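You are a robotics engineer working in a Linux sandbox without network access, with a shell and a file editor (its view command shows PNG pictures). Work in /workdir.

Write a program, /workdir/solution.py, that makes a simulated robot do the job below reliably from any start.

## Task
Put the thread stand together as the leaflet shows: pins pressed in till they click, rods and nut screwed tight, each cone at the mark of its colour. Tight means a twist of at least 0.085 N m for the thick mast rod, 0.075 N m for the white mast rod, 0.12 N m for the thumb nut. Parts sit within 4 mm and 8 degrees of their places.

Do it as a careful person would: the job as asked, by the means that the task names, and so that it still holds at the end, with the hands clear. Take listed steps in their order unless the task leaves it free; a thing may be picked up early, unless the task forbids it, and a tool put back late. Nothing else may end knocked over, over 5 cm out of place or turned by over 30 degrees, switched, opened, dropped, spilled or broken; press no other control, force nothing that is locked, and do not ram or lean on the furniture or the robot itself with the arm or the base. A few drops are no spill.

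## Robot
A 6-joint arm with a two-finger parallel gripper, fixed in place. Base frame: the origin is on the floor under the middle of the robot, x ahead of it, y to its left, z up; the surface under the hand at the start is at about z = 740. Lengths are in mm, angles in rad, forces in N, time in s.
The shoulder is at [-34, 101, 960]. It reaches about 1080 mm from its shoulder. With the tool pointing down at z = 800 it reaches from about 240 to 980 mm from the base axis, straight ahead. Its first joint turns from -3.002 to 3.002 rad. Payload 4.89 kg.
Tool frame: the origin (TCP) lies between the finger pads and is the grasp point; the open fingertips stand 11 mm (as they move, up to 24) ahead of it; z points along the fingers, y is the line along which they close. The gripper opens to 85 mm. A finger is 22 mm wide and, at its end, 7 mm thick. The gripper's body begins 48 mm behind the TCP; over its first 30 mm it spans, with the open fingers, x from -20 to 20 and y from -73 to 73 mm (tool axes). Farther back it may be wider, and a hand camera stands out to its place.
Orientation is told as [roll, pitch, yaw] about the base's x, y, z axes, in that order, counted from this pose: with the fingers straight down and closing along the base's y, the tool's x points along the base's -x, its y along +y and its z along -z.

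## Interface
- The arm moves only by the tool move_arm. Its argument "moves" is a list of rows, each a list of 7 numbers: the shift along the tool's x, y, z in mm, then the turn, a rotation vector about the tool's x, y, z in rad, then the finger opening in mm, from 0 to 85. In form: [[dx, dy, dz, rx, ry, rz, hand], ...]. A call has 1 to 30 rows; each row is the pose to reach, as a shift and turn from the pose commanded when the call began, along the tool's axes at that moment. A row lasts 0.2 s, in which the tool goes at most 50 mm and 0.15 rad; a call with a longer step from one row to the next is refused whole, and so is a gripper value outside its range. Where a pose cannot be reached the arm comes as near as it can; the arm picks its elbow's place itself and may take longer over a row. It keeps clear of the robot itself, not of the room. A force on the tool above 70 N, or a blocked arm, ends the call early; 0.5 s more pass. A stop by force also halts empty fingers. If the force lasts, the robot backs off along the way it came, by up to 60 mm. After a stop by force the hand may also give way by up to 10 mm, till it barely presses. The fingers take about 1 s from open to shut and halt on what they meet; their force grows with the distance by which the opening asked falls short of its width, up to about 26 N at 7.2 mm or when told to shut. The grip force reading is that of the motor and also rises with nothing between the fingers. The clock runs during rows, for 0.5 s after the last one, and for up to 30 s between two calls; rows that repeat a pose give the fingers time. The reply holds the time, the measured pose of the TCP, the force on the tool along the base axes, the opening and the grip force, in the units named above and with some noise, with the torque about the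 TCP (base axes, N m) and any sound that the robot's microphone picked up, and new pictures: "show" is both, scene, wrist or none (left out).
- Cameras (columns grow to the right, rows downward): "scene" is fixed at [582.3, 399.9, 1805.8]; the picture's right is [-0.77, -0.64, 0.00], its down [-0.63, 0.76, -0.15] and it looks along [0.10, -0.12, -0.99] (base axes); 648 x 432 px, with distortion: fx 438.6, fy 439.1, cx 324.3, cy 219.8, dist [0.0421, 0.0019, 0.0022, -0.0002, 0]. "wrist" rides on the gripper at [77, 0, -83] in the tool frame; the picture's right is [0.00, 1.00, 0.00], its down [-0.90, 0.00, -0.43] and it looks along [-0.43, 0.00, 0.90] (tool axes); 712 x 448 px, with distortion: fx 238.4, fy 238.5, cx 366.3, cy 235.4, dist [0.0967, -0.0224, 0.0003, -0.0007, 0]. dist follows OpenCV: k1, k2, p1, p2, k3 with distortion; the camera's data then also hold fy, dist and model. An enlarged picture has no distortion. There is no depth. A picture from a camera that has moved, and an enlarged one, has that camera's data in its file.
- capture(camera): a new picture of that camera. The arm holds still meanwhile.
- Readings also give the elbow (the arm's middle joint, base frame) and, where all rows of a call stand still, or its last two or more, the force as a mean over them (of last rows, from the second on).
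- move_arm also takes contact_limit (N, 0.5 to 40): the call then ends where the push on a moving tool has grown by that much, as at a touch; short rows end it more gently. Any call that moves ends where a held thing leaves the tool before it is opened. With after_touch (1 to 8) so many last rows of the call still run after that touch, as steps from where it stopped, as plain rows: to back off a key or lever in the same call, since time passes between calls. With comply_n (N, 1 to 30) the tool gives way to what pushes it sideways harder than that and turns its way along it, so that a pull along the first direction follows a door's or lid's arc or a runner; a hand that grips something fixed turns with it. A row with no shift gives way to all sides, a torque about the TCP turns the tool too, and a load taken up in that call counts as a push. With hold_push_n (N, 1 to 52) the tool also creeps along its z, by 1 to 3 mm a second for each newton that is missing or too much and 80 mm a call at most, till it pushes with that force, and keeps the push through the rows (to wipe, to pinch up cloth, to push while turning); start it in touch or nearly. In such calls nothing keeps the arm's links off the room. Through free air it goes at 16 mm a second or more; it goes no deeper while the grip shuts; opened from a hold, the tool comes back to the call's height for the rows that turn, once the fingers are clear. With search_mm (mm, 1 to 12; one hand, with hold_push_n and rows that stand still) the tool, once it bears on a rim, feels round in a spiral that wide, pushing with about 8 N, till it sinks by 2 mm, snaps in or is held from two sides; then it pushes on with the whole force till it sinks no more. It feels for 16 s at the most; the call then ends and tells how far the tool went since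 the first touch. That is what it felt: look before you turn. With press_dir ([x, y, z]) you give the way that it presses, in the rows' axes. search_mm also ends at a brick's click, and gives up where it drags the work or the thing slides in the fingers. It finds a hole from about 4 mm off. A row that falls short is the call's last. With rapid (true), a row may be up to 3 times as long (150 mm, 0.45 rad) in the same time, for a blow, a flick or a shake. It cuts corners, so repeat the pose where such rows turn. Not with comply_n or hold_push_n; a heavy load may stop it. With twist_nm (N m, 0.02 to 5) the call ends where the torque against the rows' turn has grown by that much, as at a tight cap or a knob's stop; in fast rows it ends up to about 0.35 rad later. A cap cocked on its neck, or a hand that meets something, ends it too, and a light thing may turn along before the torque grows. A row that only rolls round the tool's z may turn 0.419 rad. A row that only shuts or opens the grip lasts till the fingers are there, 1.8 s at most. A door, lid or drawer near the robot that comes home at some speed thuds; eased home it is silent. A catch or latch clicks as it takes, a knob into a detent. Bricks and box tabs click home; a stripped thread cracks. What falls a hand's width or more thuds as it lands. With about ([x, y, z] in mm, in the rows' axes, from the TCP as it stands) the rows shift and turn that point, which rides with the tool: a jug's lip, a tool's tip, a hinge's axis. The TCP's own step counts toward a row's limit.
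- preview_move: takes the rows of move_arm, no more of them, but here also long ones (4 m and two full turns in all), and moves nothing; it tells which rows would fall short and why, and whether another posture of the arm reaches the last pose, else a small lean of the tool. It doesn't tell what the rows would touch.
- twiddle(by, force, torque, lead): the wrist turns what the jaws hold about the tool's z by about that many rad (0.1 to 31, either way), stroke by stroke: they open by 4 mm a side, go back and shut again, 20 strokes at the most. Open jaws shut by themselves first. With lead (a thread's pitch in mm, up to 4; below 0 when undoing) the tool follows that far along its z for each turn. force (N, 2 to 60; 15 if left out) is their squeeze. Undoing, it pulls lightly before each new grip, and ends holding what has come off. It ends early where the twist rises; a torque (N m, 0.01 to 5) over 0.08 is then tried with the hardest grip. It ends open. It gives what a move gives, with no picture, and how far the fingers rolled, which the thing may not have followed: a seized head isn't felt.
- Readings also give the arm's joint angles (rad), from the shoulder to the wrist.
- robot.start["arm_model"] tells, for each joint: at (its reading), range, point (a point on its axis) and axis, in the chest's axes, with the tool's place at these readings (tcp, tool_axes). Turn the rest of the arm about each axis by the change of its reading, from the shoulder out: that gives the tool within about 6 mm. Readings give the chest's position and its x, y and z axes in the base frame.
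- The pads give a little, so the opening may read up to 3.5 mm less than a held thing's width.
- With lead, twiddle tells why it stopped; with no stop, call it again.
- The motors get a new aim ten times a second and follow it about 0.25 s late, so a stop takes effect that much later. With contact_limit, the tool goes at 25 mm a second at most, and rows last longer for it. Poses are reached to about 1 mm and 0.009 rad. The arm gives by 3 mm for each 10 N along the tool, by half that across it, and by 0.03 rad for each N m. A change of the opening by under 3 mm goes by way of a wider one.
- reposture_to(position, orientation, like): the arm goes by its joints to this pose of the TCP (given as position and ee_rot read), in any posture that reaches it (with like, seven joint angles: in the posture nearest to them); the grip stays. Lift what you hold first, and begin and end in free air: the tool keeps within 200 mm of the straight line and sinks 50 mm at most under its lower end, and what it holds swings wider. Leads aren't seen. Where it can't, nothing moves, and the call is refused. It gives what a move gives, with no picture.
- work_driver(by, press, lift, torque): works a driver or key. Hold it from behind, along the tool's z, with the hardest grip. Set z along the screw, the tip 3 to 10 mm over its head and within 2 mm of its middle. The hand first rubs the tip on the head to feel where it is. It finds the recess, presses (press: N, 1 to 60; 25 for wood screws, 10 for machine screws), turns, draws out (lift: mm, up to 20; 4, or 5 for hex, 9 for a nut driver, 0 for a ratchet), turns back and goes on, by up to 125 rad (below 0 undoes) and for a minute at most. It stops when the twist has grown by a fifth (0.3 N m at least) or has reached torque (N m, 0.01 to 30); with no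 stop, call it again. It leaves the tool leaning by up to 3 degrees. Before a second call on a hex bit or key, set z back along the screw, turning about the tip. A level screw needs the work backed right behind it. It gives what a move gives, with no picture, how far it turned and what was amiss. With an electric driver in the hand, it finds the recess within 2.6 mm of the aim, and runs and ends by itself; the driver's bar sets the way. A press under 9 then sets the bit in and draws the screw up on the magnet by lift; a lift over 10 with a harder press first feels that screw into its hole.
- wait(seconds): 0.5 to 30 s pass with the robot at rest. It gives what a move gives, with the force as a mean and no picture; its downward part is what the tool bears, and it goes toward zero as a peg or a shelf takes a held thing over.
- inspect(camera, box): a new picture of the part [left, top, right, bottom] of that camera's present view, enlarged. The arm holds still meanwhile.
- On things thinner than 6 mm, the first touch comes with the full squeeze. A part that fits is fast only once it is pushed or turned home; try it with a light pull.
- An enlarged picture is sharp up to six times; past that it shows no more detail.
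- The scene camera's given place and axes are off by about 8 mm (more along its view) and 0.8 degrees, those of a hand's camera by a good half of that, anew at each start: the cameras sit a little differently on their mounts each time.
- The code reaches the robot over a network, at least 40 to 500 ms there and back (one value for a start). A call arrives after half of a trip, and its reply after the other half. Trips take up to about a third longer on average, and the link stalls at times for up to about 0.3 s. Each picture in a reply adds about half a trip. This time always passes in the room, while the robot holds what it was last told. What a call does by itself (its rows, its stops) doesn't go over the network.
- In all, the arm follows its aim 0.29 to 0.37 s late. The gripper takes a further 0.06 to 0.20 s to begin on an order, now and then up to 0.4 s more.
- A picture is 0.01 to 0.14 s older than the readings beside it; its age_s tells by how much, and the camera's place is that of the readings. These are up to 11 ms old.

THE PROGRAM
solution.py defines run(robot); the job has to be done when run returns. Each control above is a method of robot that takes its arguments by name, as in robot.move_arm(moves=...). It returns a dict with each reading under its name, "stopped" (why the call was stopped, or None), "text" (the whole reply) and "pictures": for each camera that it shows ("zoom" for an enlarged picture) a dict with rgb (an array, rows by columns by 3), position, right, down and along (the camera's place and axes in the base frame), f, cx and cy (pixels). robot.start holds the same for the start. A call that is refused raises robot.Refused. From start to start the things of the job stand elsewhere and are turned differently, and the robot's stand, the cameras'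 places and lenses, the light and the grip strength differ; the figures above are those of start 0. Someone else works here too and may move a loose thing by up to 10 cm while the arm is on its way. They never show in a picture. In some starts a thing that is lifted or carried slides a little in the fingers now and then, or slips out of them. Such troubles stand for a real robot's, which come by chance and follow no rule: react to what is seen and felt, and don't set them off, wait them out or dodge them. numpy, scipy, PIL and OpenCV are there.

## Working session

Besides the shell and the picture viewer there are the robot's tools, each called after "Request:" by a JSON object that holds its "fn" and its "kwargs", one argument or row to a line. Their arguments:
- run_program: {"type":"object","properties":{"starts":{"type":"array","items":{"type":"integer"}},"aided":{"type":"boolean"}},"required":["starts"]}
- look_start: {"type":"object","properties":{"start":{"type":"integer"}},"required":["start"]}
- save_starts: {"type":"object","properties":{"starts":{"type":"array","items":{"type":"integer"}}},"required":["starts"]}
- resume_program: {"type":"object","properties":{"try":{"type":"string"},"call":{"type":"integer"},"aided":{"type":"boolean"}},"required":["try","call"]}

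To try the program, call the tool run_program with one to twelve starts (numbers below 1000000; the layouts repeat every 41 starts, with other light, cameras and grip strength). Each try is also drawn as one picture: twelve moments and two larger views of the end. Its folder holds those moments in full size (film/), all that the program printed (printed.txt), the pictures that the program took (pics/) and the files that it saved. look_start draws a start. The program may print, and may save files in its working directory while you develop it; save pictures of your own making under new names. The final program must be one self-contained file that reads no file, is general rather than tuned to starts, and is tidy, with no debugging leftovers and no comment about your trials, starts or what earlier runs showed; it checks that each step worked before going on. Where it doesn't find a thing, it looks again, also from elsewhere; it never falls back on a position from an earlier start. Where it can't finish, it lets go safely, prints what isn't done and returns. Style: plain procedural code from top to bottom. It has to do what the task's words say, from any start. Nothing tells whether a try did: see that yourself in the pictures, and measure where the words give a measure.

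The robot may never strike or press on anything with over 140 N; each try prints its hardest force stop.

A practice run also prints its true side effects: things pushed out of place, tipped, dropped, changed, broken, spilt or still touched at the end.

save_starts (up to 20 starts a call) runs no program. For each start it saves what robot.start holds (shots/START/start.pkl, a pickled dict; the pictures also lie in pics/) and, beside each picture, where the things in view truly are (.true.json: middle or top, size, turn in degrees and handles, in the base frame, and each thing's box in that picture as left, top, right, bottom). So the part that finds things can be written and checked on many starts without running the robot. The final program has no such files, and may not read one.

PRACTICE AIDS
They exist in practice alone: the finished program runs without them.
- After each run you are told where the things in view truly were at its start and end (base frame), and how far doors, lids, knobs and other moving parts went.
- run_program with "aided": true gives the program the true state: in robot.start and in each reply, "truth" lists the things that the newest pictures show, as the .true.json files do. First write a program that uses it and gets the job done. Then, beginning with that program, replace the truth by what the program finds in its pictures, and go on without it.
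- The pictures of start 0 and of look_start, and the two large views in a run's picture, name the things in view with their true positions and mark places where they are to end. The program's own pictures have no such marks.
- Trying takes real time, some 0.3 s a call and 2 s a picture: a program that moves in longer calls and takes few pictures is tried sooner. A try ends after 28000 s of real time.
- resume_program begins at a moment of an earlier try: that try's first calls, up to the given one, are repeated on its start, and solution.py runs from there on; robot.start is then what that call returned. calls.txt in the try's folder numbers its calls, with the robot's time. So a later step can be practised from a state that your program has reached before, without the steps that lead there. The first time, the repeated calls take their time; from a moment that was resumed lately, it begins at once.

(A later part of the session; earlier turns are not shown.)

```bash
cd /workdir && cat src/25_shape.py src/30_camera.py src/35_things.py
```

```text
def fingertip_lead(opening):
    """How far the fingertips stand ahead of the TCP."""
    return np.sqrt(57.5 ** 2 - (opening / 2 - 5.7) ** 2) - 33.2


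def hand_balls(opening):
    """Rows of x, y, z and radius, in tool axes, that cover the fingers, the gripper and the camera."""
    half, tip = opening / 2, fingertip_lead(opening)
    finger = [[x, half + y, tip - z, 0] for x in (-11, -4, 4, 11) for y in (0, 7.5) for z in (0, 9, 18, 27)]
    finger += [[x, half + 13.5, tip - z, 0] for x in (-7, 0, 7) for z in (5, 14, 23)]
    finger += [[x, half + y, tip - z, 7] for x in (-7, 7) for y, z in ((8, 37), (16, 45), (25, 51))]
    finger += [[x, y, z, 8] for x in (-12, 12) for y, z in ((half + 8, tip - 45), (half / 2 + 10, tip / 2 - 61))]
    finger += [[x, y, z, 8] for x in (-6, 6) for y, z in ((half / 2 + 43, tip - 68), (58, tip - 88))]
    middle = [[0, 0, -76, 22], [0, 0, -105, 39], [0, 0, -140, 41], [0, 0, -180, 43], [0, 0, -215, 46],
              [50, 0, -112, 22], [82, 0, -98, 26]]
    return np.array(finger + [[x, -y, z, r] for x, y, z, r in finger] + middle, float)


def arm_balls(pose, balls):
    """The hand's balls and those of the arm's links in the base frame, or None if out of reach."""
    links = arm_links(pose)
    if links is None:
        return None
    side = links.corner - links.forearm_end
    chain = [(links.wrist, 1.25 * links.corner - 0.25 * links.wrist, 58, 4), (links.corner, links.forearm_end, 58, 3),
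             (1.12 * links.forearm_end - 0.12 * links.elbow, links.elbow, 56, 9),
             (links.elbow + side, SHOULDER + side, 66, 7), (links.elbow, links.elbow + side, 68, 2)]
    rows = [np.column_stack([np.linspace(start, end, count), np.full(count, radius)])
            for start, end, radius, count in chain]
    return np.vstack([np.column_stack([pose[:3] + balls[:, :3] @ tool_axes(pose).T, balls[:, 3]]), *rows])


# ---------------------------------------------------------------- cameras

WOOD_CHROMA = np.array([0.28, -0.37])
TABLE_HEIGHT, SCENE_REACH = 740.0, 580.0


def make_view(picture, mount=np.zeros(6), whole=None, hand=None):
    """A picture with its camera's pose, corrected by a shift and a turn in the camera's own axes.
    An enlarged picture is told its whole picture, and one from the hand where the fingers are."""
    axes = np.stack([picture["right"], picture["down"], picture["along"]], axis=1)
    return SimpleNamespace(
        rgb=picture["rgb"], given=picture, centre=picture["position"] + axes @ mount[:3],
        axes=axes @ Rotation.from_rotvec(mount[3:]).as_matrix(),
        focal=np.array([picture["f"], picture.get("fy", picture["f"])]),
        middle=np.array([picture["cx"], picture["cy"]]) - 0.5, dist=picture.get("dist"),
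        native_focal=(whole or picture)["f"], hand=hand, edges={}, tones=None, wood=None)


def project(view, points):
    """Pixel columns and rows of points; points behind or far beside the camera land far outside."""
    local = (np.asarray(points, float) - view.centre) @ view.axes
    depth = np.maximum(local[..., 2], 1e-3)
    x, y = local[..., 0] / depth, local[..., 1] / depth
    if view.dist is not None:
        k1, k2, p1, p2, k3 = view.dist
        r2 = np.minimum(x * x + y * y, 3.2)
        gain = 1 + r2 * (k1 + r2 * (k2 + r2 * k3))
        x, y = (x * gain + 2 * p1 * x * y + p2 * (r2 + 2 * x * x),
                y * gain + 2 * p2 * x * y + p1 * (r2 + 2 * y * y))
    return np.clip(np.stack([x, y], axis=-1) * view.focal + view.middle, -2e4, 2e4)


def unproject(view, pixels, height):
    """Where the rays through these pixels meet the level plane at this height."""
    flat = (np.asarray(pixels, float).reshape(-1, 2) - view.middle) / view.focal
    if view.dist is not None:
        flat = cv2.undistortPoints(flat[:, None], np.eye(3), np.asarray(view.dist, float))[:, 0]
    rays = np.column_stack([flat, np.ones(len(flat))]) @ view.axes.T
    return view.centre + rays * ((height - view.centre[2]) / np.minimum(rays[:, 2], -1e-3))[:, None]


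def sample(image, pixels):
    """Image values at pixel positions of any shape; zero outside the image."""
    flat = np.asarray(pixels, np.float32).reshape(-1, 2)
    padded = np.zeros((-(-len(flat) // 1024) * 1024, 2), np.float32)
    padded[:len(flat)] = flat
    values = cv2.remap(image, padded.reshape(-1, 1024, 2), None, cv2.INTER_LINEAR)
    return values.reshape(-1, *image.shape[2:])[:len(flat)].reshape(pixels.shape[:-1] + image.shape[2:])


def in_picture(view, pixels, border=2):
    rows, columns = view.rgb.shape[:2]
    return np.all((pixels >= border) & (pixels <= np.array([columns, rows]) - 1 - border), axis=-1)


def level_grid(centre, half, cell):
    """Points of a square level grid; rows run along y and columns along x."""
    ticks = np.arange(-round(half / cell), round(half / cell) + 1) * cell
    x, y = np.meshgrid(centre[0] + ticks, centre[1] + ticks)
    return np.stack([x, y, np.full_like(x, centre[2])], axis=-1)


def log_colours(rgb):
    """Per pixel: log of red over green, log of blue over green, log of brightness."""
    linear = rgb.astype(np.float32) + 4.0
    logs = np.log(linear)
    return np.stack([logs[..., 0] - logs[..., 1], logs[..., 2] - logs[..., 1],
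                     np.log(linear.mean(axis=-1))], axis=-1)


def wood_colour(rgb):
    """Log colour of the table top, as the most common colour near that of wood."""
    logs = log_colours(rgb[::3, ::3]).reshape(-1, 3)
    logs = logs[logs[:, 2] > np.percentile(logs[:, 2], 50)]
    chroma = WOOD_CHROMA
    for radius in (0.32, 0.22, 0.15, 0.1, 0.07, 0.07):
        near = np.linalg.norm(logs[:, :2] - chroma, axis=1) < radius
        if near.any():
            chroma = np.median(logs[near, :2], axis=0)
    return np.array([*chroma, np.median(logs[near if near.any() else slice(None), 2])], np.float32)


def box_around(view, points, margin):
    """The picture box, of the picture's own shape and at most six times enlarged, that holds the points."""
    size = np.array(view.rgb.shape[1::-1], float)
    pixels = project(view, points)
    low, high = pixels.min(axis=0) - margin, pixels.max(axis=0) + margin
    extent = size * np.clip(((high - low) / size).max(), 1 / 6, 1.0)
    corner = np.clip((low + high - extent) / 2, 0, size - extent)
    return [int(round(value)) for value in (*corner, *(corner + extent))]


def hand_view(job, pose=None):
    """The hand camera's view, without a new picture, for the present or a planned pose."""
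    tcp, axes = (job.tcp, job.axes) if pose is None else (pose[:3], tool_axes(pose))
    view = make_view(job.hand_picture, job.mount)
    turn = axes @ job.hand_picture_axes.T
    view.centre, view.axes = tcp + turn @ (view.centre - job.hand_picture_tcp), turn @ view.axes
    return view


def take_hand_picture(job, points=None, margin=12):
    """A picture from the hand camera, enlarged about the points if there are any."""
    if points is None:
        picture = job.robot.capture(camera="wrist")["pictures"]["wrist"]
    else:
        box = box_around(hand_view(job), points, margin)
        picture = job.robot.inspect(camera="wrist", box=box)["pictures"]["zoom"]
    view = make_view(picture, job.mount, job.hand_picture, (job.tcp, job.axes, job.width))
    view.wood = job.hand_wood
    return view


def take_scene_mosaic(job, zoom=3):
    """One sharp picture of the table, always of the same frame, joined from enlarged tiles."""
    whole = make_view(job.robot.start["pictures"]["scene"])
    size = np.array(whole.rgb.shape[1::-1])
    half = whole.focal * SCENE_REACH / (whole.centre[2] - TABLE_HEIGHT)
    low, high = (np.clip(whole.middle + side * half, 0, size).astype(int) for side in (-1, 1))
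    tile = size // zoom + 8
    counts = np.maximum(np.ceil((high - low - 8) / (tile - 8)), 1).astype(int)
    joined = dict(whole.given, f=whole.focal[0] * zoom, cx=(whole.given["cx"] - low[0]) * zoom,
                  cy=(whole.given["cy"] - low[1]) * zoom, dist=None)
    joined["fy"] = joined["f"]
    shape = tuple(int(n) for n in (high - low) * zoom)
    total, weight = np.zeros((shape[1], shape[0], 3), np.float32), np.zeros(shape[::-1], np.float32)
    for left in np.linspace(low[0], max(low[0], high[0] - tile[0]), counts[0]):
        for top in np.linspace(low[1], max(low[1], high[1] - tile[1]), counts[1]):
            corner = np.minimum([left, top], size - tile).astype(int)
            box = [*corner.tolist(), *(corner + tile).tolist()]
            part = job.robot.inspect(camera="scene", box=box)["pictures"]["zoom"]
            scale = joined["f"] / part["f"]
            warp = np.array([[scale, 0, joined["cx"] - 0.5 - scale * (part["cx"] - 0.5)],
                             [0, scale, joined["cy"] - 0.5 - scale * (part["cy"] - 0.5)]])
            feather = np.minimum(ndimage.distance_transform_cdt(np.pad(np.ones(part["rgb"].shape[:2]), 1))[1:-1, 1:-1],
                                 20).astype(np.float32)
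            total += cv2.warpAffine(part["rgb"] * feather[..., None], warp, shape)
            weight += cv2.warpAffine(feather, warp, shape)
    joined["rgb"] = np.round(total / np.maximum(weight, 1e-6)[..., None]).astype(np.uint8)
    view = make_view(joined, job.scene_mount, whole.given)
    view.wood, view.arm_pose = wood_colour(view.rgb), job.pose
    return view


# ---------------------------------------------------------------- things and their outlines

COLOURS = ("red", "green", "blue")
SOCKET_RADIUS, DOT_RADIUS, BASE_HEIGHT = 52.0, 84.0, 16.0
RACK_HOLES = [(-100.0, "pin"), (-55.0, "pin"), (-10.0, "pin"), (45.0, "thick rod"), (100.0, "white rod")]
RACKED, RACK_FLOOR = ("pin", "thick rod", "white rod"), 5.0
WALL_GAP, LEAFLET_HEIGHT = 22.0, 270.0
THIRDS = np.arange(3) * 2 * np.pi / 3


def make_shape(slices, rims, lines=(), bulk=(), stretch=0.0):
    """A turned shape. Slices are [bottom, top, bottom radius, top radius]; rims are level circles
    [x, y, height, radius]; lines are straight edges; bulk is further room that the thing takes."""
    return SimpleNamespace(slices=np.array(slices, float), rims=rims, lines=lines, stretch=stretch,
                           bulk=np.array([*slices, *bulk], float), height=max(row[1] for row in slices))


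BASE_MARKS = [(*(distance * heading(angle))[:2], BASE_HEIGHT, radius) for angle in THIRDS
              for distance, radius in ((SOCKET_RADIUS, 12.3), (DOT_RADIUS, 5.0))]
RING_EYES = [(*(50.7 * heading(angle))[:2], 6, 4.1) for angle in np.arange(6) * np.pi / 3]
SHAPES = {
    "base": make_shape([[0, 14, 92, 92], [14, 16, 92, 90], [16, 28, 3, 3]], [(0, 0, 14, 92), *BASE_MARKS]),
    "rack": make_shape([[0, 20, 25, 25]], [], stretch=110.0, lines=[
        [(-125, side, 18), (125, side, 18)] for side in (-25, 25)] + [
        [(end, -25, 18), (end, 25, 18)] for end in (-125, 125)]),
    "pin": make_shape([[2, 68, 4, 4], [0, 2, 2.4, 4], [68, 70, 4, 2.4]],
                      [(0, 0, 0, 2.4), (0, 0, 1.8, 3.9), (0, 0, 70, 2.4)]),
    "thick rod": make_shape([[0, 84.6, 9, 9], [84.6, 97, 2.9, 2.9]],
                            [(0, 0, 0.6, 9), (0, 0, 85, 8.25), (0, 0, 97, 1.8)]),
    "white rod": make_shape([[0, 74.6, 8, 8], [74.6, 96, 2.9, 2.9]],
                            [(0, 0, 0.6, 8), (0, 0, 75, 7.25), (0, 0, 96, 1.8)]),
    "holder": make_shape([[0, 9, 15.8, 15.4], [9, 31, 15.4, 12.1], [31, 36, 12.1, 9.6]],
                         [(0, 0, 0, 5.9), (0, 0, 0.5, 15.65), (0, 0, 36, 9.45), (0, 0, 36, 5.9),
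                          (0, 0, 34.3, 4.35)]),
    "cone": make_shape([[0, 3, 26, 26], [3, 11, 21, 21], [11, 76, 25.2, 19.6], [76, 79, 19.6, 18],
                        [79, 85, 12.2, 11.7]],
                       [(0, 0, 0.5, 26), (0, 0, 11.3, 25.2), (0, 0, 79, 18), (0, 0, 80, 12.2), (0, 0, 85, 11.6),
                        (0, 0, 85, 8.4)]),
    "ring": make_shape([[0, 12, 12.5, 12.5]],
                       [(0, 0, 12, 12.2), (0, 0, 12, 3.5), (0, 0, 6, 44.4), (0, 0, 6, 47), *RING_EYES],
                       lines=[[distance * heading(angle) + side * heading(angle + np.pi / 2) + 6 * UP
                               for distance in (15, 43)] for angle in THIRDS for side in (-1.1, 1.1)],
                       bulk=[[4, 8, 57, 57]]),
    "nut": make_shape([[0, 4.5, 7.5, 7.5], [4.5, 15, 12.9, 12.9], [15, 16, 12.9, 11.8]],
                      [(0, 0, 0, 3.9), (0, 0, 0.3, 7.3), (0, 0, 5, 12.85), (0, 0, 16, 11.8), (0, 0, 16, 3.35)]),
}


def turned(yaw):
    return Rotation.from_rotvec(yaw * UP).as_matrix()


def leaning(yaw, lean):
    """Axes that lean from the upright toward a heading."""
    return Rotation.from_rotvec(lean * heading(yaw + np.pi / 2)).as_matrix()


class Thing:
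    """A thing stands on its foot and points along the last of its axes.
    Its place is "unseen", "loose", "held", "seated" (on the stand) or "done"."""

    def __init__(self, kind, foot, axes=np.eye(3), colour=None, place="loose"):
        self.kind, self.colour, self.shape = kind, colour, SHAPES[kind]
        self.name = f"{colour} {kind}" if colour else kind
        self.foot, self.axes, self.place = np.array(foot, float), np.array(axes), place
        self.first_foot, self.tried_grasps = self.foot, []


def point_on(thing, height):
    return thing.foot + height * thing.axes[:, 2]


def middle_of(thing):
    return point_on(thing, thing.shape.height / 2)


def height_span(thing):
    """The heights of a thing's lowest and highest points."""
    centres = thing.foot[2] + thing.shape.bulk[:, :2] * thing.axes[2, 2]
    rises = thing.shape.bulk[:, 2:] * np.hypot(*thing.axes[:2, 2])
    return (centres - rises).min(), (centres + rises).max()


def hull_of(thing, slices):
    """Points on the surface of these slices of a thing."""
    return thing.foot + np.array([
        radius * heading(angle) + height * UP for bottom, top, bottom_radius, top_radius in slices
        for height, radius in np.linspace((bottom, bottom_radius), (top, top_radius), 3)
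        for angle in np.linspace(0, 2 * np.pi, 4 + int(radius / 3), endpoint=False)]) @ thing.axes.T


def gaps_to(thing, points, slices):
    """Distances from the points to these slices of a thing; below zero inside."""
    local = (points - thing.foot) @ thing.axes
    spread = np.hypot(np.maximum(np.abs(local[..., 0]) - thing.shape.stretch, 0), local[..., 1])
    gaps = np.inf
    for bottom, top, bottom_radius, top_radius in slices:
        beside = spread - np.interp(local[..., 2], (bottom, top), (bottom_radius, top_radius))
        beyond = np.maximum(bottom - local[..., 2], local[..., 2] - top)
        gaps = np.minimum(gaps, np.hypot(np.maximum(beside, 0), np.maximum(beyond, 0))
                          + np.minimum(np.maximum(beside, beyond), 0))
    return gaps


def in_base_frame(thing, outline):
    return np.hstack([thing.foot + outline[:, :3] @ thing.axes.T, outline[:, 3:] @ thing.axes.T])


def circle_outline(rim, spacing):
    x, y, height, radius = rim
    angles = np.linspace(0, 2 * np.pi, int(np.clip(2 * np.pi * radius / spacing, 16, 72)), endpoint=False)
    c, s = np.cos(angles), np.sin(angles)
    return np.column_stack([x + radius * c, y + radius * s, np.full_like(c, height), -s, c, 0 * c])


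def outline_of(thing, view, spacing=2.0, sides=True):
    """Rows of a point and a tangent, in the base frame, along the thing's edges as the camera sees them."""
    eye = (view.centre - thing.foot) @ thing.axes
    lines = list(thing.shape.lines)
    for bottom, top, bottom_radius, top_radius in thing.shape.slices:
        level = bottom_radius + (top_radius - bottom_radius) * (eye[2] - bottom) / (top - bottom)
        if sides and not thing.shape.stretch and abs(level) < 0.95 * np.hypot(*eye[:2]):
            for side in (-1, 1):
                way = heading(bearing(eye) + side * np.arccos(level / np.hypot(*eye[:2])))
                lines.append([bottom_radius * way + bottom * UP, top_radius * way + top * UP])
    rows = [circle_outline(rim, spacing) for rim in thing.shape.rims]
    for start, end in np.array(lines, float).reshape(-1, 2, 3):
        seen = np.linalg.norm(np.cross(end - start, eye - start)) / np.linalg.norm(eye - start)
        count = int(np.clip(seen / spacing, 1, 40))
        points = start + np.outer((np.arange(count) + 0.5) / count, end - start)
        rows.append(np.hstack([points, np.tile((end - start) / np.linalg.norm(end - start), (count, 1))]))
    return in_base_frame(thing, np.vstack(rows))


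def behind_hand(view, points):
    """Which of the points the fingers and their links hide from the hand camera."""
    tcp, axes, opening = view.hand
    sight = points - view.centre
    lengths = np.linalg.norm(sight, axis=1)[:, None]
    rays = view.centre + sight[:, None] * np.minimum(np.arange(60, 150, 1.5) / lengths, 1)[..., None]
    x, y, z = np.moveaxis((rays - tcp) @ axes, -1, 0)
    out, back = np.abs(y) - opening / 2, fingertip_lead(opening) - z
    return (((np.abs(x) < 12) & (out > -0.5) & (out < 9) & (back > -1))
            | ((np.abs(x) < 10) & (out > 0) & (out < 15) & (back > 18))
            | ((np.abs(x) < 18) & (out > np.minimum(-0.5, (44 - back) * opening / 85)) & (back > 36)
               & (out < 1.1 * back - 29) & (np.abs(y) < 74))
            | ((np.abs(x) < 22) & (np.abs(y) < 70) & (z < -52))).any(axis=1)


def visible_part(outline, view, things):
    """The outline's rows that are in the picture and hidden neither by the things nor by the hand."""
    outline = outline[in_picture(view, project(view, outline[:, :3]), 4)]
    sight = view.centre - outline[:, :3]
    sight /= np.linalg.norm(sight, axis=1)[:, None]
    rays = outline[:, None, :3] + sight[:, None] * np.geomspace(1.5, 200, 56)[:, None]
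    hidden = behind_hand(view, outline[:, :3]) if view.hand else np.zeros(len(outline), bool)
    for thing in things:
        if len(outline) and np.linalg.norm(thing.foot - outline[0, :3]) < 350:
            hidden |= (gaps_to(thing, rays, thing.shape.slices) < -0.35).any(axis=1)
    return outline[~hidden]


def edge_map(view, blur):
    """Per pixel, the colour gradients' structure tensor, scaled so that a faint edge gives about one."""
    if blur not in view.edges:
        mix = np.float32([[1.3, -1.3, 0], [0, -1.3, 1.3], [1 / 3, 1 / 3, 1 / 3]])
        tones = cv2.GaussianBlur(view.rgb.astype(np.float32) @ mix.T, (0, 0), blur)
        faint = (cv2.GaussianBlur(tones[..., 2], (0, 0), 5 * blur)[..., None] + 12) * np.float32(0.014 / blur)
        across, down = (cv2.Sobel(tones, cv2.CV_32F, *order, scale=0.125) / faint for order in ((1, 0), (0, 1)))
        view.edges[blur] = np.stack([(a * b).sum(axis=-1) for a, b in
                                     ((across, across), (across, down), (down, down))], axis=-1)
    return view.edges[blur]


def edge_strength(edges, pixels, normals):
    """How much the colour changes along the normals at these pixels, less its change across them."""
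    xx, xy, yy = np.moveaxis(sample(edges, pixels), -1, 0)
    nx, ny = normals[..., 0], normals[..., 1]
    along = xx * nx * nx + 2 * xy * nx * ny + yy * ny * ny
    return np.sqrt(np.maximum(along - 2 * (xx + yy - along), 0))


def displaced(outline, pivot, motion):
    turn = Rotation.from_rotvec(motion[3:]).as_matrix()
    return np.hstack([pivot + (outline[:, :3] - pivot) @ turn.T + motion[:3], outline[:, 3:] @ turn.T])


def displace(thing, pivot, motion):
    turn = Rotation.from_rotvec(motion[3:]).as_matrix()
    thing.foot, thing.axes = pivot + turn @ (thing.foot - pivot) + motion[:3], turn @ thing.axes


def outline_in_picture(view, outline):
    pixels = project(view, outline[:, :3])
    tangents = project(view, outline[:, :3] + 0.2 * outline[:, 3:]) - pixels
    return pixels, tangents[:, ::-1] * [1, -1] / (np.linalg.norm(tangents, axis=1)[:, None] + 1e-9)


def edge_scores(view, outline, pivot, motions, blur):
    """For each of many small motions about the pivot, how much of the outline then lies on edges."""
    few = outline[::-(-len(outline) // 120)]
    sweeps = np.eye(6)[:, None, :3] + np.cross(np.eye(6)[:, None, 3:], few[:, :3] - pivot)
    strength = edge_strength(edge_map(view, blur), project(view, few[:, :3] + np.tensordot(motions, sweeps, 1)),
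                             outline_in_picture(view, few)[1])
    return (strength / (strength + 1.5)).mean(axis=1)


def fit_outline(view, outline, pivot, freedoms):
    """Move an outline onto the picture's edges. Each freedom is a shift and a turn about the pivot, as
    large as it may be. Returns the motion found and the share of the outline that lies on an edge."""
    if len(outline) < 10:
        return np.zeros(6), 0.0
    freedoms = np.array(freedoms, float)
    pixel = np.median(np.linalg.norm(outline[:, :3] - view.centre, axis=1)) / view.focal[0]
    grain = float(np.clip(np.round(view.focal[0] / view.native_focal * 0.3, 1), 0.8, 1.6))
    sweeps = freedoms[:2, None, :3] + np.cross(freedoms[:2, None, 3:], outline[:, :3] - pivot)
    reach = np.linalg.norm(sweeps, axis=2).max(axis=1)
    coarse = max(grain, 0.5 * np.round(max(0.5, reach.max() / 40) / pixel / 0.5))
    steps = [np.linspace(-1, 1, 2 * int(np.ceil(size / (coarse * pixel))) + 1) for size in reach]
    trials = np.stack(np.meshgrid(*steps), axis=-1).reshape(-1, 2)
    scores = edge_scores(view, outline, pivot, trials @ freedoms[:2], coarse)
    amounts = np.zeros(len(freedoms))
    amounts[:2] = trials[np.argmax(scores - 0.02 * (trials ** 2).sum(axis=1))]
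    tolerance = max(0.45 / pixel, grain)
    for span in (4.0, 2.5, 1.5, 1.5):
        pixels, normals = outline_in_picture(view, displaced(outline, pivot, amounts @ freedoms))
        offsets = np.linspace(-span, span, 25) * tolerance
        strength = edge_strength(edge_map(view, grain), pixels[:, None] + offsets[:, None] * normals[:, None],
                                 normals[:, None])
        left, middle, right = strength[:, :-2], strength[:, 1:-1], strength[:, 2:]
        merit = middle / (middle + 1.5) * ((middle > left) & (middle >= right))
        best = np.argmax(merit * np.exp(-(offsets[1:-1] / span / tolerance) ** 2), axis=1)
        left, middle, right, merit = (a[np.arange(len(best)), best] for a in (left, middle, right, merit))
        found = offsets[best + 1] + (offsets[1] - offsets[0]) * np.clip(
            (right - left) / (4 * middle - 2 * left - 2 * right + 1e-9), -0.5, 0.5)
        for _ in range(3):
            def misses(values):
                moved = project(view, displaced(outline, pivot, values @ freedoms)[:, :3])
                return (np.sum((moved - pixels) * normals, axis=1) - found) / tolerance
            miss = misses(amounts)
            slopes = np.column_stack([(misses(amounts + 1e-3 * unit) - miss) / 1e-3 for unit in np.eye(len(amounts))])
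            weights = merit / (1 + (1.2 * miss / span) ** 2)
            amounts -= np.linalg.solve(slopes.T @ (weights[:, None] * slopes) + 2 * np.eye(len(amounts)),
                                       slopes.T @ (weights * miss) + 2 * amounts)
    return amounts @ freedoms, float(np.mean((np.abs(misses(amounts)) < 1) * np.clip(merit / 0.5, 0, 1)))


def shift_by(vector):
    return [*vector, 0, 0, 0]


def turn_by(vector):
    return [0, 0, 0, *vector]


def level_freedoms(reach, turn=0.0):
    return [shift_by((reach, 0, 0)), shift_by((0, reach, 0)), turn_by(turn * UP)]


def lean_freedoms(angle):
    return [turn_by((angle, 0, 0)), turn_by((0, angle, 0))]


def fit_things(view, things, freedoms, others=(), pivot=None, **detail):
    """Move things as one body onto their edges in the picture. Returns the share of edges found."""
    pivot = things[0].foot.copy() if pivot is None else pivot
    outline = visible_part(np.vstack([outline_of(thing, view, **detail) for thing in things]),
                           view, [*things, *others])
    motion, quality = fit_outline(view, outline, pivot, freedoms)
    for thing in things:
        displace(thing, pivot, motion)
    return quality
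```

```bash
cd /workdir && cat src/40_calibrate.py src/45_find.py src/50_clear.py
```

```text
def solve_mount(views, base):
    """The hand camera's error on its mount and the base's true place, from views of the base's marks.
    Returns the mount, and how far the marks then miss, in mm; the base is moved."""
    values = np.array([0, 0, 0, 0, 0, 0, *base.foot, bearing(base.axes[:, 0])])
    for reach in (25.0, 5.0):
        sightings = []
        for raw in views:
            view = make_view(raw.given, values[:6], {"f": raw.native_focal}, raw.hand)
            view.edges = raw.edges
            seen = Thing("base", values[6:9], turned(values[9]))
            for size in (reach, 5.0):
                fit_things(view, [seen], level_freedoms(size, 0.05) + [[0, 0, 12, 0, 0, 0]])
            for mark in BASE_MARKS:
                middle = seen.foot + seen.axes @ mark[:3]
                outline = visible_part(in_base_frame(seen, circle_outline(mark, 1.0)), view, [])
                motion, quality = fit_outline(view, outline, middle, level_freedoms(3.0))
                if quality > 0.6 and len(outline) > 4 * mark[3]:
                    sightings.append((raw.given, mark[:3], project(view, middle + motion[:3])))
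        if len(sightings) < 15:
            return values[:6], np.inf

        def misses(trial):
            rows = [trial[:6] / [60, 60, 60, 0.1, 0.1, 0.1]]
            for picture, mark, pixel in sightings:
                view, point = make_view(picture, trial[:6]), trial[6:9] + turned(trial[9]) @ mark
                rows.append((project(view, point) - pixel) / view.focal * np.linalg.norm(point - view.centre))
            return np.concatenate(rows)
        solution = least_squares(misses, values, loss="soft_l1", f_scale=0.15, x_scale="jac")
        values = solution.x
    base.foot, base.axes = values[6:9], turned(values[9])
    return values[:6], float(np.percentile(np.abs(solution.fun[6:]), 80))


# ---------------------------------------------------------------- finding things

# Log colours against the wood's: red over green, blue over green, and the tolerance.
TINTS = {"red": (0.92, 0.2, 0.36), "green": (-0.71, -0.2, 0.3), "blue": (-0.49, 0.85, 0.27), "wood": (0, 0, 0.1),
         "white": (-0.13, 0.2, 0.075), "steel": (-0.13, 0.32, 0.16), "black": (-0.1, 0.3, 0.22)}
SURE_MATCH, TABLE_REACH = 0.5, 620.0


def likeness(view, points, tint):
    """From 0 to 1, how much the picture shows this tint at the points."""
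    if view.tones is None:
        view.tones = log_colours(cv2.GaussianBlur(view.rgb, (0, 0), 0.9))
    pixels = project(view, points)
    tones = sample(view.tones, pixels) - view.wood
    alike = np.clip(1.5 - np.linalg.norm(tones[..., :2] - TINTS[tint][:2], axis=-1) / TINTS[tint][2], 0, 1)
    light = tones[..., 2]
    shade = {"black": -0.55 - light, "white": light + 0.45, "steel": light + 1.05}.get(tint, light + 2.2)
    return (alike * np.clip(shade / 0.3, 0, 1) * in_picture(view, pixels)).astype(np.float32)


def best_spots(grid, scores, apart, count):
    peaks = np.flatnonzero((scores == ndimage.maximum_filter(scores, apart)) & (scores > 0.03))
    return grid.reshape(-1, 3)[peaks[np.argsort(-scores.ravel()[peaks])[:count]]]


def ring_kernel(bands, cell):
    """A kernel that adds up the means over rings [inner radius, outer radius, weight]."""
    radii = np.linalg.norm(level_grid((0, 0, 0), max(band[1] for band in bands), cell), axis=-1)
    masks = [(radii >= inner) & (radii <= outer) for inner, outer, _ in bands]
    return sum(band[2] * mask / mask.sum() for band, mask in zip(bands, masks)).astype(np.float32)


def find_base(view, middle, half, table):
    """The base, found as a white disc with its three colours in their places, or None."""
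    grid = level_grid([*middle[:2], table + BASE_HEIGHT], half, 3.0)
    scores = cv2.filter2D(likeness(view, grid, "white"), -1, ring_kernel([(0, 88, 1), (98, 116, -1)], 3.0))
    yaws = np.radians(np.arange(0, 360, 2.0))
    found = []
    for spot in best_spots(grid, scores, 25, 4):
        base = Thing("base", spot - BASE_HEIGHT * UP)
        rim = visible_part(in_base_frame(base, circle_outline(base.shape.rims[0], 3.0)), view, [])
        base.foot += fit_outline(view, rim, base.foot, level_freedoms(25) + [[0, 0, 12, 0, 0, 0]])[0][:3]
        marks = 0
        for colour, third in zip(COLOURS, THIRDS):
            ways = np.stack([heading(yaw + third) for yaw in yaws])
            points = point_on(base, BASE_HEIGHT) + ways[:, None] * np.array([42, 62, 82, 84, 86])[:, None]
            marks = marks + likeness(view, points, colour).mean(axis=1) / 3
        marks = ndimage.gaussian_filter1d(marks, 1.0, mode="wrap")
        base.axes = turned(yaws[np.argmax(marks)])
        quality = fit_things(view, [base], level_freedoms(5, 0.05) + [[0, 0, 12, 0, 0, 0]])
        found.append((marks.max() + quality, base))
    score, base = max(found, key=lambda pair: pair[0], default=(0, None))
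    return base if score > 0.75 else None


def spoke_yaw(view, middle):
    yaws = np.radians(np.arange(0, 120, 2.0))
    ways = np.stack([heading(yaw + third) for yaw in yaws for third in THIRDS])
    points = middle + 6 * UP + ways[:, None] * np.linspace(18, 40, 12)[:, None]
    return yaws[np.argmax(likeness(view, points, "steel").reshape(len(yaws), -1).mean(axis=1))]


def find_standing(view, kind, colour, middle, half, floor):
    """Things of a kind that may stand at this height within a square, each with its match, best first."""
    shape = SHAPES[kind]
    radius = shape.slices[:, 2].max()
    tint, height, bands = {
        "cone": (colour, 45, [(0, 22, 1), (48, 60, -0.5)]),
        "holder": ("black", 18, [(0, 13, 1), (24, 32, -0.7)]),
        "nut": ("black", 11, [(0, 11, 1), (19, 27, -0.7)]),
        "ring": ("steel", 7, [(0, 11, 0.4), (44, 48, 1), (20, 38, -0.7), (58, 64, -0.7)]),
    }.get(kind, ("steel", shape.slices[0, 1], [(0, radius, 1), (radius + 5, radius + 12, -0.7)]))
    grid = level_grid([*middle[:2], floor + height], half, 2.0)
    scores = cv2.filter2D(likeness(view, grid, tint), -1, ring_kernel(bands, 2.0))
    found = []
    for spot in best_spots(grid, scores, 15, 14 if tint == "black" else 5):
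        thing = Thing(kind, spot - height * UP, colour=colour)
        if kind == "ring":
            thing.axes = turned(spoke_yaw(view, thing.foot))
        for reach in (radius * 0.6 + 3, 3.0):
            quality = fit_things(view, [thing], level_freedoms(reach, 0.1 if kind == "ring" else 0))
        found.append((quality, thing))
    return sorted(found, key=lambda pair: -pair[0])


def rack_parts(rack):
    return [Thing(kind, rack.foot + rack.axes @ [offset, 0, RACK_FLOOR]) for offset, kind in RACK_HOLES]


def find_rack(view, middle, half, table, allowed):
    """The pin block, found by the row of steel tops that stand in it, or None."""
    cell, tops = 2.0, {}
    for kind in RACKED:
        _, height, radius, _ = SHAPES[kind].slices[0]
        grid = level_grid([*middle[:2], table + RACK_FLOOR + height], half, cell)
        kernel = ring_kernel([(0, radius - 1, 1), (radius + 4, radius + 12, -1)], cell)
        tops[kind] = cv2.dilate(np.clip(cv2.filter2D(likeness(view, grid, "steel"), -1, kernel), 0, 0.5), np.ones((3, 3)))
    yaws = np.radians(np.arange(0, 360, 2.0))
    best, best_yaw = np.zeros(grid.shape[:2], np.float32), np.zeros(grid.shape[:2])
    for yaw in yaws:
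        row = np.array([np.roll(tops[kind], np.round(-offset / cell * heading(yaw)[1::-1]).astype(int), (0, 1))
                        for offset, kind in RACK_HOLES])
        scores = row.mean(axis=0) + row.min(axis=0)
        best_yaw[scores > best] = yaw
        best = np.maximum(best, scores)
    found = []
    for spot in best_spots(grid, best, 15, 12):
        row, column = np.round((spot - grid[0, 0])[1::-1] / cell).astype(int)
        rack = Thing("rack", [*spot[:2], table], turned(best_yaw[row, column]))
        if allowed(rack.foot):
            found.append((fit_things(view, [rack, *rack_parts(rack)], level_freedoms(5, 0.03)), rack))
    quality, rack = max(found, key=lambda pair: pair[0], default=(0, None))
    return rack if quality > 0.35 else None


def polygon_sides(grid, mask, shortest):
    """The long sides of a mask's convex hull: start, end and outward normal."""
    hull = cv2.approxPolyDP(cv2.convexHull(cv2.findNonZero(mask.astype(np.uint8))), 2.5, True)[:, 0]
    corners = grid[hull[:, 1], hull[:, 0]]
    for start, end in zip(corners, np.roll(corners, -1, axis=0)):
        if np.linalg.norm(end - start) > shortest:
            normal = heading(bearing(end - start) + np.pi / 2)
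            yield start, end, normal * np.sign(normal @ (start - corners.mean(axis=0)))


def map_room(job, view):
    """Note the table's top, its bare spots, and the walls and leaflets as sets of planes."""
    grid = level_grid([*job.base.foot[:2], job.table], 750, 4.0)
    wood = ndimage.binary_opening(likeness(view, grid, "wood") > 0.5, iterations=2)
    patches = ndimage.label(wood)[0]
    wood = patches == np.argmax(np.bincount(patches[wood]))
    inland = ndimage.distance_transform_edt(ndimage.binary_closing(wood, iterations=1)) * 4.0
    job.bare_spots = grid[::4, ::4][inland[::4, ::4] > 45]
    job.barriers, job.table_sides = [], []
    for start, end, normal in polygon_sides(grid, wood, 60):
        beyond = np.linspace(start, end, 20) + 45 * normal
        seen = in_picture(view, project(view, beyond), 6)
        if seen.mean() > 0.5 and likeness(view, beyond[seen], "white").mean() < 0.3:
            job.table_sides.append([*normal, -normal @ start])
            if np.linalg.norm(end - start) > 250 and normal @ (start - SHOULDER) > 350:
                job.barriers.append(np.array([[*-normal, normal @ start + WALL_GAP]]))
    paper = (likeness(view, grid, "white") > 0.5) & (np.linalg.norm(grid - job.base.foot, axis=-1) > 110)
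    sheets, count = ndimage.label(ndimage.binary_opening(ndimage.binary_fill_holes(
        ndimage.binary_closing(paper, iterations=2)), iterations=3))
    for sheet in (sheets == label for label in range(1, count + 1)):
        sides = [(np.linalg.norm(end - start) * normal @ heading(bearing(job.base.foot - (start + end) / 2)),
                  start, end, normal) for start, end, normal in polygon_sides(grid, sheet, 60)
                 if likeness(view, np.linspace(start, end, 20) + 20 * normal, "wood").mean() > 0.5]
        if sheet.sum() > 400 and sides:
            _, start, end, normal = max(sides, key=lambda side: side[0])
            along, face = heading(bearing(end - start)), 0.81 * normal + 0.59 * UP
            front = grid[sheet & ((grid - start) @ normal > -25)] @ along
            if all(np.dot(side[:3], start + end) / 2 + side[3] < -40 for side in job.table_sides):
                job.barriers.append(np.array([
                    [*face, -face @ start - 4], [*along, -front.max() - 4], [*-along, front.min() - 4],
                    [*normal, -normal @ start], [*UP, -job.table - LEAFLET_HEIGHT]]))


def barrier_gaps(barriers, points):
    """How far the points are from the nearest wall or leaflet, at the least."""
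    return np.min([np.full(points.shape[:-1], 1e3)] + [(points @ planes[:, :3].T + planes[:, 3]).max(axis=-1)
                                                       for planes in barriers], axis=0)


def on_table(job, point):
    return (all(np.dot(side[:3], point) + side[3] < 5 for side in job.table_sides)
            and barrier_gaps(job.barriers, np.array([*point[:2], job.table + 1])) > 5)


def overlaps(thing, others):
    return any(gaps_to(other, point_on(thing, thing.shape.height / 2), other.shape.bulk) < 3 for other in others)


def known_things(job, *but):
    return [thing for thing in job.things if thing.place != "unseen" and thing not in but]


def behind_arm(view, pose, points):
    """Which of the points the arm hides from the scene camera."""
    balls = arm_balls(pose, hand_balls(85))
    sight = (points - view.centre) / np.linalg.norm(points - view.centre, axis=1)[:, None]
    return (np.linalg.norm(np.cross(sight[:, None], balls[:, :3] - view.centre), axis=2) - balls[:, 3]).min(axis=1) < 15


def spot_rack(job, view):
    rack = find_rack(view, job.base.foot, TABLE_REACH, job.table,
                     lambda foot: on_table(job, foot) and np.linalg.norm(foot - job.base.foot) > 105)
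    for seen in [rack, *rack_parts(rack)] if rack else []:
        note_sighting(job, seen)


def note_sighting(job, seen):
    for thing in job.things:
        if thing.name == seen.name and thing.place == "unseen":
            thing.foot, thing.first_foot, thing.axes, thing.place = seen.foot, seen.foot, seen.axes, "loose"
            return


def likely_parts(job, view, middle, half):
    """What a picture of a square of the table may show of the parts whose place is not known, best first."""
    wanted = dict.fromkeys((thing.kind, thing.colour) for thing in job.things
                           if thing.place == "unseen" and thing.kind != "rack")
    found = [pair for kind, colour in wanted
             for pair in find_standing(view, kind, colour, middle, half, job.table + RACK_FLOOR * (kind in RACKED))]
    for quality, seen in sorted(found, key=lambda pair: -pair[0]):
        if (quality > 0.35 and on_table(job, seen.foot) and not overlaps(seen, known_things(job))
                and any(thing.name == seen.name and thing.place == "unseen" for thing in job.things)):
            yield seen


def spot_from_above(job, view):
    for seen in likely_parts(job, view, job.base.foot, TABLE_REACH):
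        if not behind_arm(view, view.arm_pose, seen.foot[None])[0]:
            note_sighting(job, seen)


# ---------------------------------------------------------------- keeping clear

ROOMY, TIGHT, OVER_PARTS = 14.0, 3.0, 104.0
ROOM_TO_SLIDE = 8.0


def moving_balls(job):
    """The balls of the hand and of what it holds, in tool axes."""
    if not job.held:
        return hand_balls(max(job.opening, job.width))
    hull = hull_of(Thing(job.held.kind, job.grip_foot, job.grip_axes), job.held.shape.bulk)
    return np.vstack([hand_balls(job.grip_width), np.column_stack([hull, np.zeros(len(hull))])])


def path_gaps(job, path, balls, things):
    """The least gaps to the table, the barriers and each thing along a path, or None if it is out of reach."""
    poses = [path[-1]]
    for start, end in zip(path, path[1:]):
        count = int(max(np.linalg.norm((end - start)[:3]) / 18, np.linalg.norm((end - start)[3:]) / 0.12)) + 1
        poses += list(np.linspace(start, end, count, endpoint=False))
    if any(arm_links(pose) is None for pose in poses):
        return None
    placed = np.vstack([arm_balls(pose, balls) for pose in poses])
    points, radii = placed[:, :3], placed[:, 3]
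    gaps = [(points[:, 2] - radii).min() - job.table, (barrier_gaps(job.barriers, points) - radii).min()]
    for thing in things:
        near = np.linalg.norm(points - thing.foot, axis=1) - radii < 170
        gaps.append((gaps_to(thing, points[near], thing.shape.bulk) - radii[near]).min(initial=1e3))
    return np.array(gaps)


def roomiest(job, options, balls, things):
    """Of pairs of a cost and a path, the path that costs least once narrow gaps are counted in, or None."""
    least = [0.5, TIGHT] + [0.5 if thing in (job.base, job.rack) else TIGHT for thing in things]
    best, best_cost = None, np.inf
    for cost, path in sorted(options, key=lambda option: option[0]):
        gaps = path_gaps(job, path, balls, things) if cost < best_cost else None
        if gaps is not None and (gaps > least).all():
            cost += np.linalg.norm(np.maximum(ROOMY - gaps[1:], 0))
            if cost < best_cost:
                best, best_cost = path, cost
    return best


def relocated(pose, point):
    """The pose at another point, with the last joint turned no differently."""
    return np.array([*point, pose[3] + natural_yaw(point) - natural_yaw(pose), pose[4]])


def within_reach(pose):
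    """The pose, drawn toward the middle of the arm's range as far as that takes."""
    middle = [*(SHOULDER + 550 * heading(bearing(pose[:3] - SHOULDER)))[:2], pose[2]]
    trials = (relocated(pose, point) for point in np.linspace(pose[:3], middle, 80))
    return next((trial for trial in trials if arm_links(trial) is not None), pose)


def lifted(pose, balls, height):
    """The pose, raised till nothing that moves with the hand is lower than the height."""
    lowest = (pose[2] + balls[:, :3] @ tool_axes(pose)[2] - balls[:, 3]).min()
    return within_reach(shifted(pose, max(0.0, height - lowest) * UP))


def go(job, *waypoints, **options):
    stop = move(job, *waypoints, **options)
    if stop:
        raise Trouble("the hand met something on its way" if "force" in stop else f"the arm stopped: {stop}")


def is_at(job, pose):
    return np.abs((pose - job.pose) * [1, 1, 1, 100, 100]).max() <= 1.0


def go_gently(job, pose):
    """A slow move that ends at a touch, for wherever the hand is down among the things.
    A load that comes off feels like a touch too, so only a touch that bars the way ends it for good."""
    halts = 0
    while not is_at(job, pose):
        start = job.tcp
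        if move(job, pose, step=5.0, contact_limit=6):
            halts += 1 if np.linalg.norm(job.tcp - start) < 3 else 0.4
        if halts >= 3:
            raise Trouble("the hand met something on its way")


def travel(job, goal):
    """Rise till the hand passes over the parts, cross over by a clear way and come down at the goal."""
    balls, things = moving_balls(job), known_things(job, job.held)
    ends = [path_gaps(job, [pose], balls, things) for pose in (within_reach(job.pose), goal)]
    if ends[0] is None or ends[1] is None or ends[1][:2].min() < 0:
        raise Trouble("the place is out of reach")
    spare = ROOM_TO_SLIDE if job.held else 0.0
    needed = np.minimum(np.minimum(*ends) - 1.5, ROOMY + spare)
    ways = product((0, 25, 50, 85, 125, 180), (0, 0.15, 0.4, 1), (520, 780))
    for extra, share, radius in sorted(ways, key=lambda way: way[0] + 150 * way[1] + 0.2 * way[2]):
        hub = SHOULDER + radius * heading(bearing(job.base.foot - SHOULDER))
        tops = [lifted(pose, balls, job.table + OVER_PARTS + spare + extra) for pose in (job.pose, goal)]
        vias = [relocated(top, top[:3] + share * (hub - top[:3]) * [1, 1, 0]) for top in tops]
        gaps = path_gaps(job, [within_reach(job.pose), tops[0], *vias, tops[1], goal], balls, things)
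        if gaps is not None and (gaps >= needed).all():
            go_gently(job, tops[0])
            for waypoint in (*vias, tops[1]):
                if not is_at(job, waypoint):
                    go(job, waypoint, step=35.0 if job.held else 45.0)
            return go_gently(job, goal)
    raise Trouble("there is no clear way for the arm")


def parking_pose(job):
    """Where the arm, drawn in and high, hides least of the table from the scene camera."""
    view = make_view(job.robot.start["pictures"]["scene"])
    middle = unproject(view, view.middle, TABLE_HEIGHT)[0]
    spots = level_grid(middle, 450, 45).reshape(-1, 3)
    weights = np.exp(-np.sum((spots - middle) ** 2, axis=1) / 300.0 ** 2)
    poses = [drawn_in_pose(job, bearing(middle - SHOULDER) + angle) for angle in np.arange(-1.8, 1.81, 0.2)]
    return min((pose for pose in poses if pose is not None),
               key=lambda pose: weights[behind_arm(view, pose, spots)].sum() + 0.1 * abs(pose[3] - job.pose[3]))


def drawn_in_pose(job, angle, farthest=500):
    """The hand high up and as near to the shoulder as the robot's post allows at this bearing, or None."""
    points = [[*(SHOULDER + radius * heading(angle))[:2], job.table + 300] for radius in np.arange(430, farthest, 10)]
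    poses = [hand_pose(point, natural_yaw(point)) for point in points]
    return next((pose for pose in poses if arm_links(pose) is not None), None)


def swing_to(job, point):
    """Draw the arm in and swing it round toward a point."""
    farthest = max(500, np.hypot(*(job.tcp - SHOULDER)[:2]))
    angles = np.linspace(bearing(job.tcp - SHOULDER), bearing(point[:3] - SHOULDER), 60)
    poses = [drawn_in_pose(job, angle, farthest) for angle in angles]
    go(job, *(pose for pose in poses if pose is not None))


def draw_back(job):
    """Take the hand up and in, from wherever it is among the things."""
    travel(job, drawn_in_pose(job, np.clip(bearing(job.base.foot - SHOULDER), -1.4, 1.9)))
```

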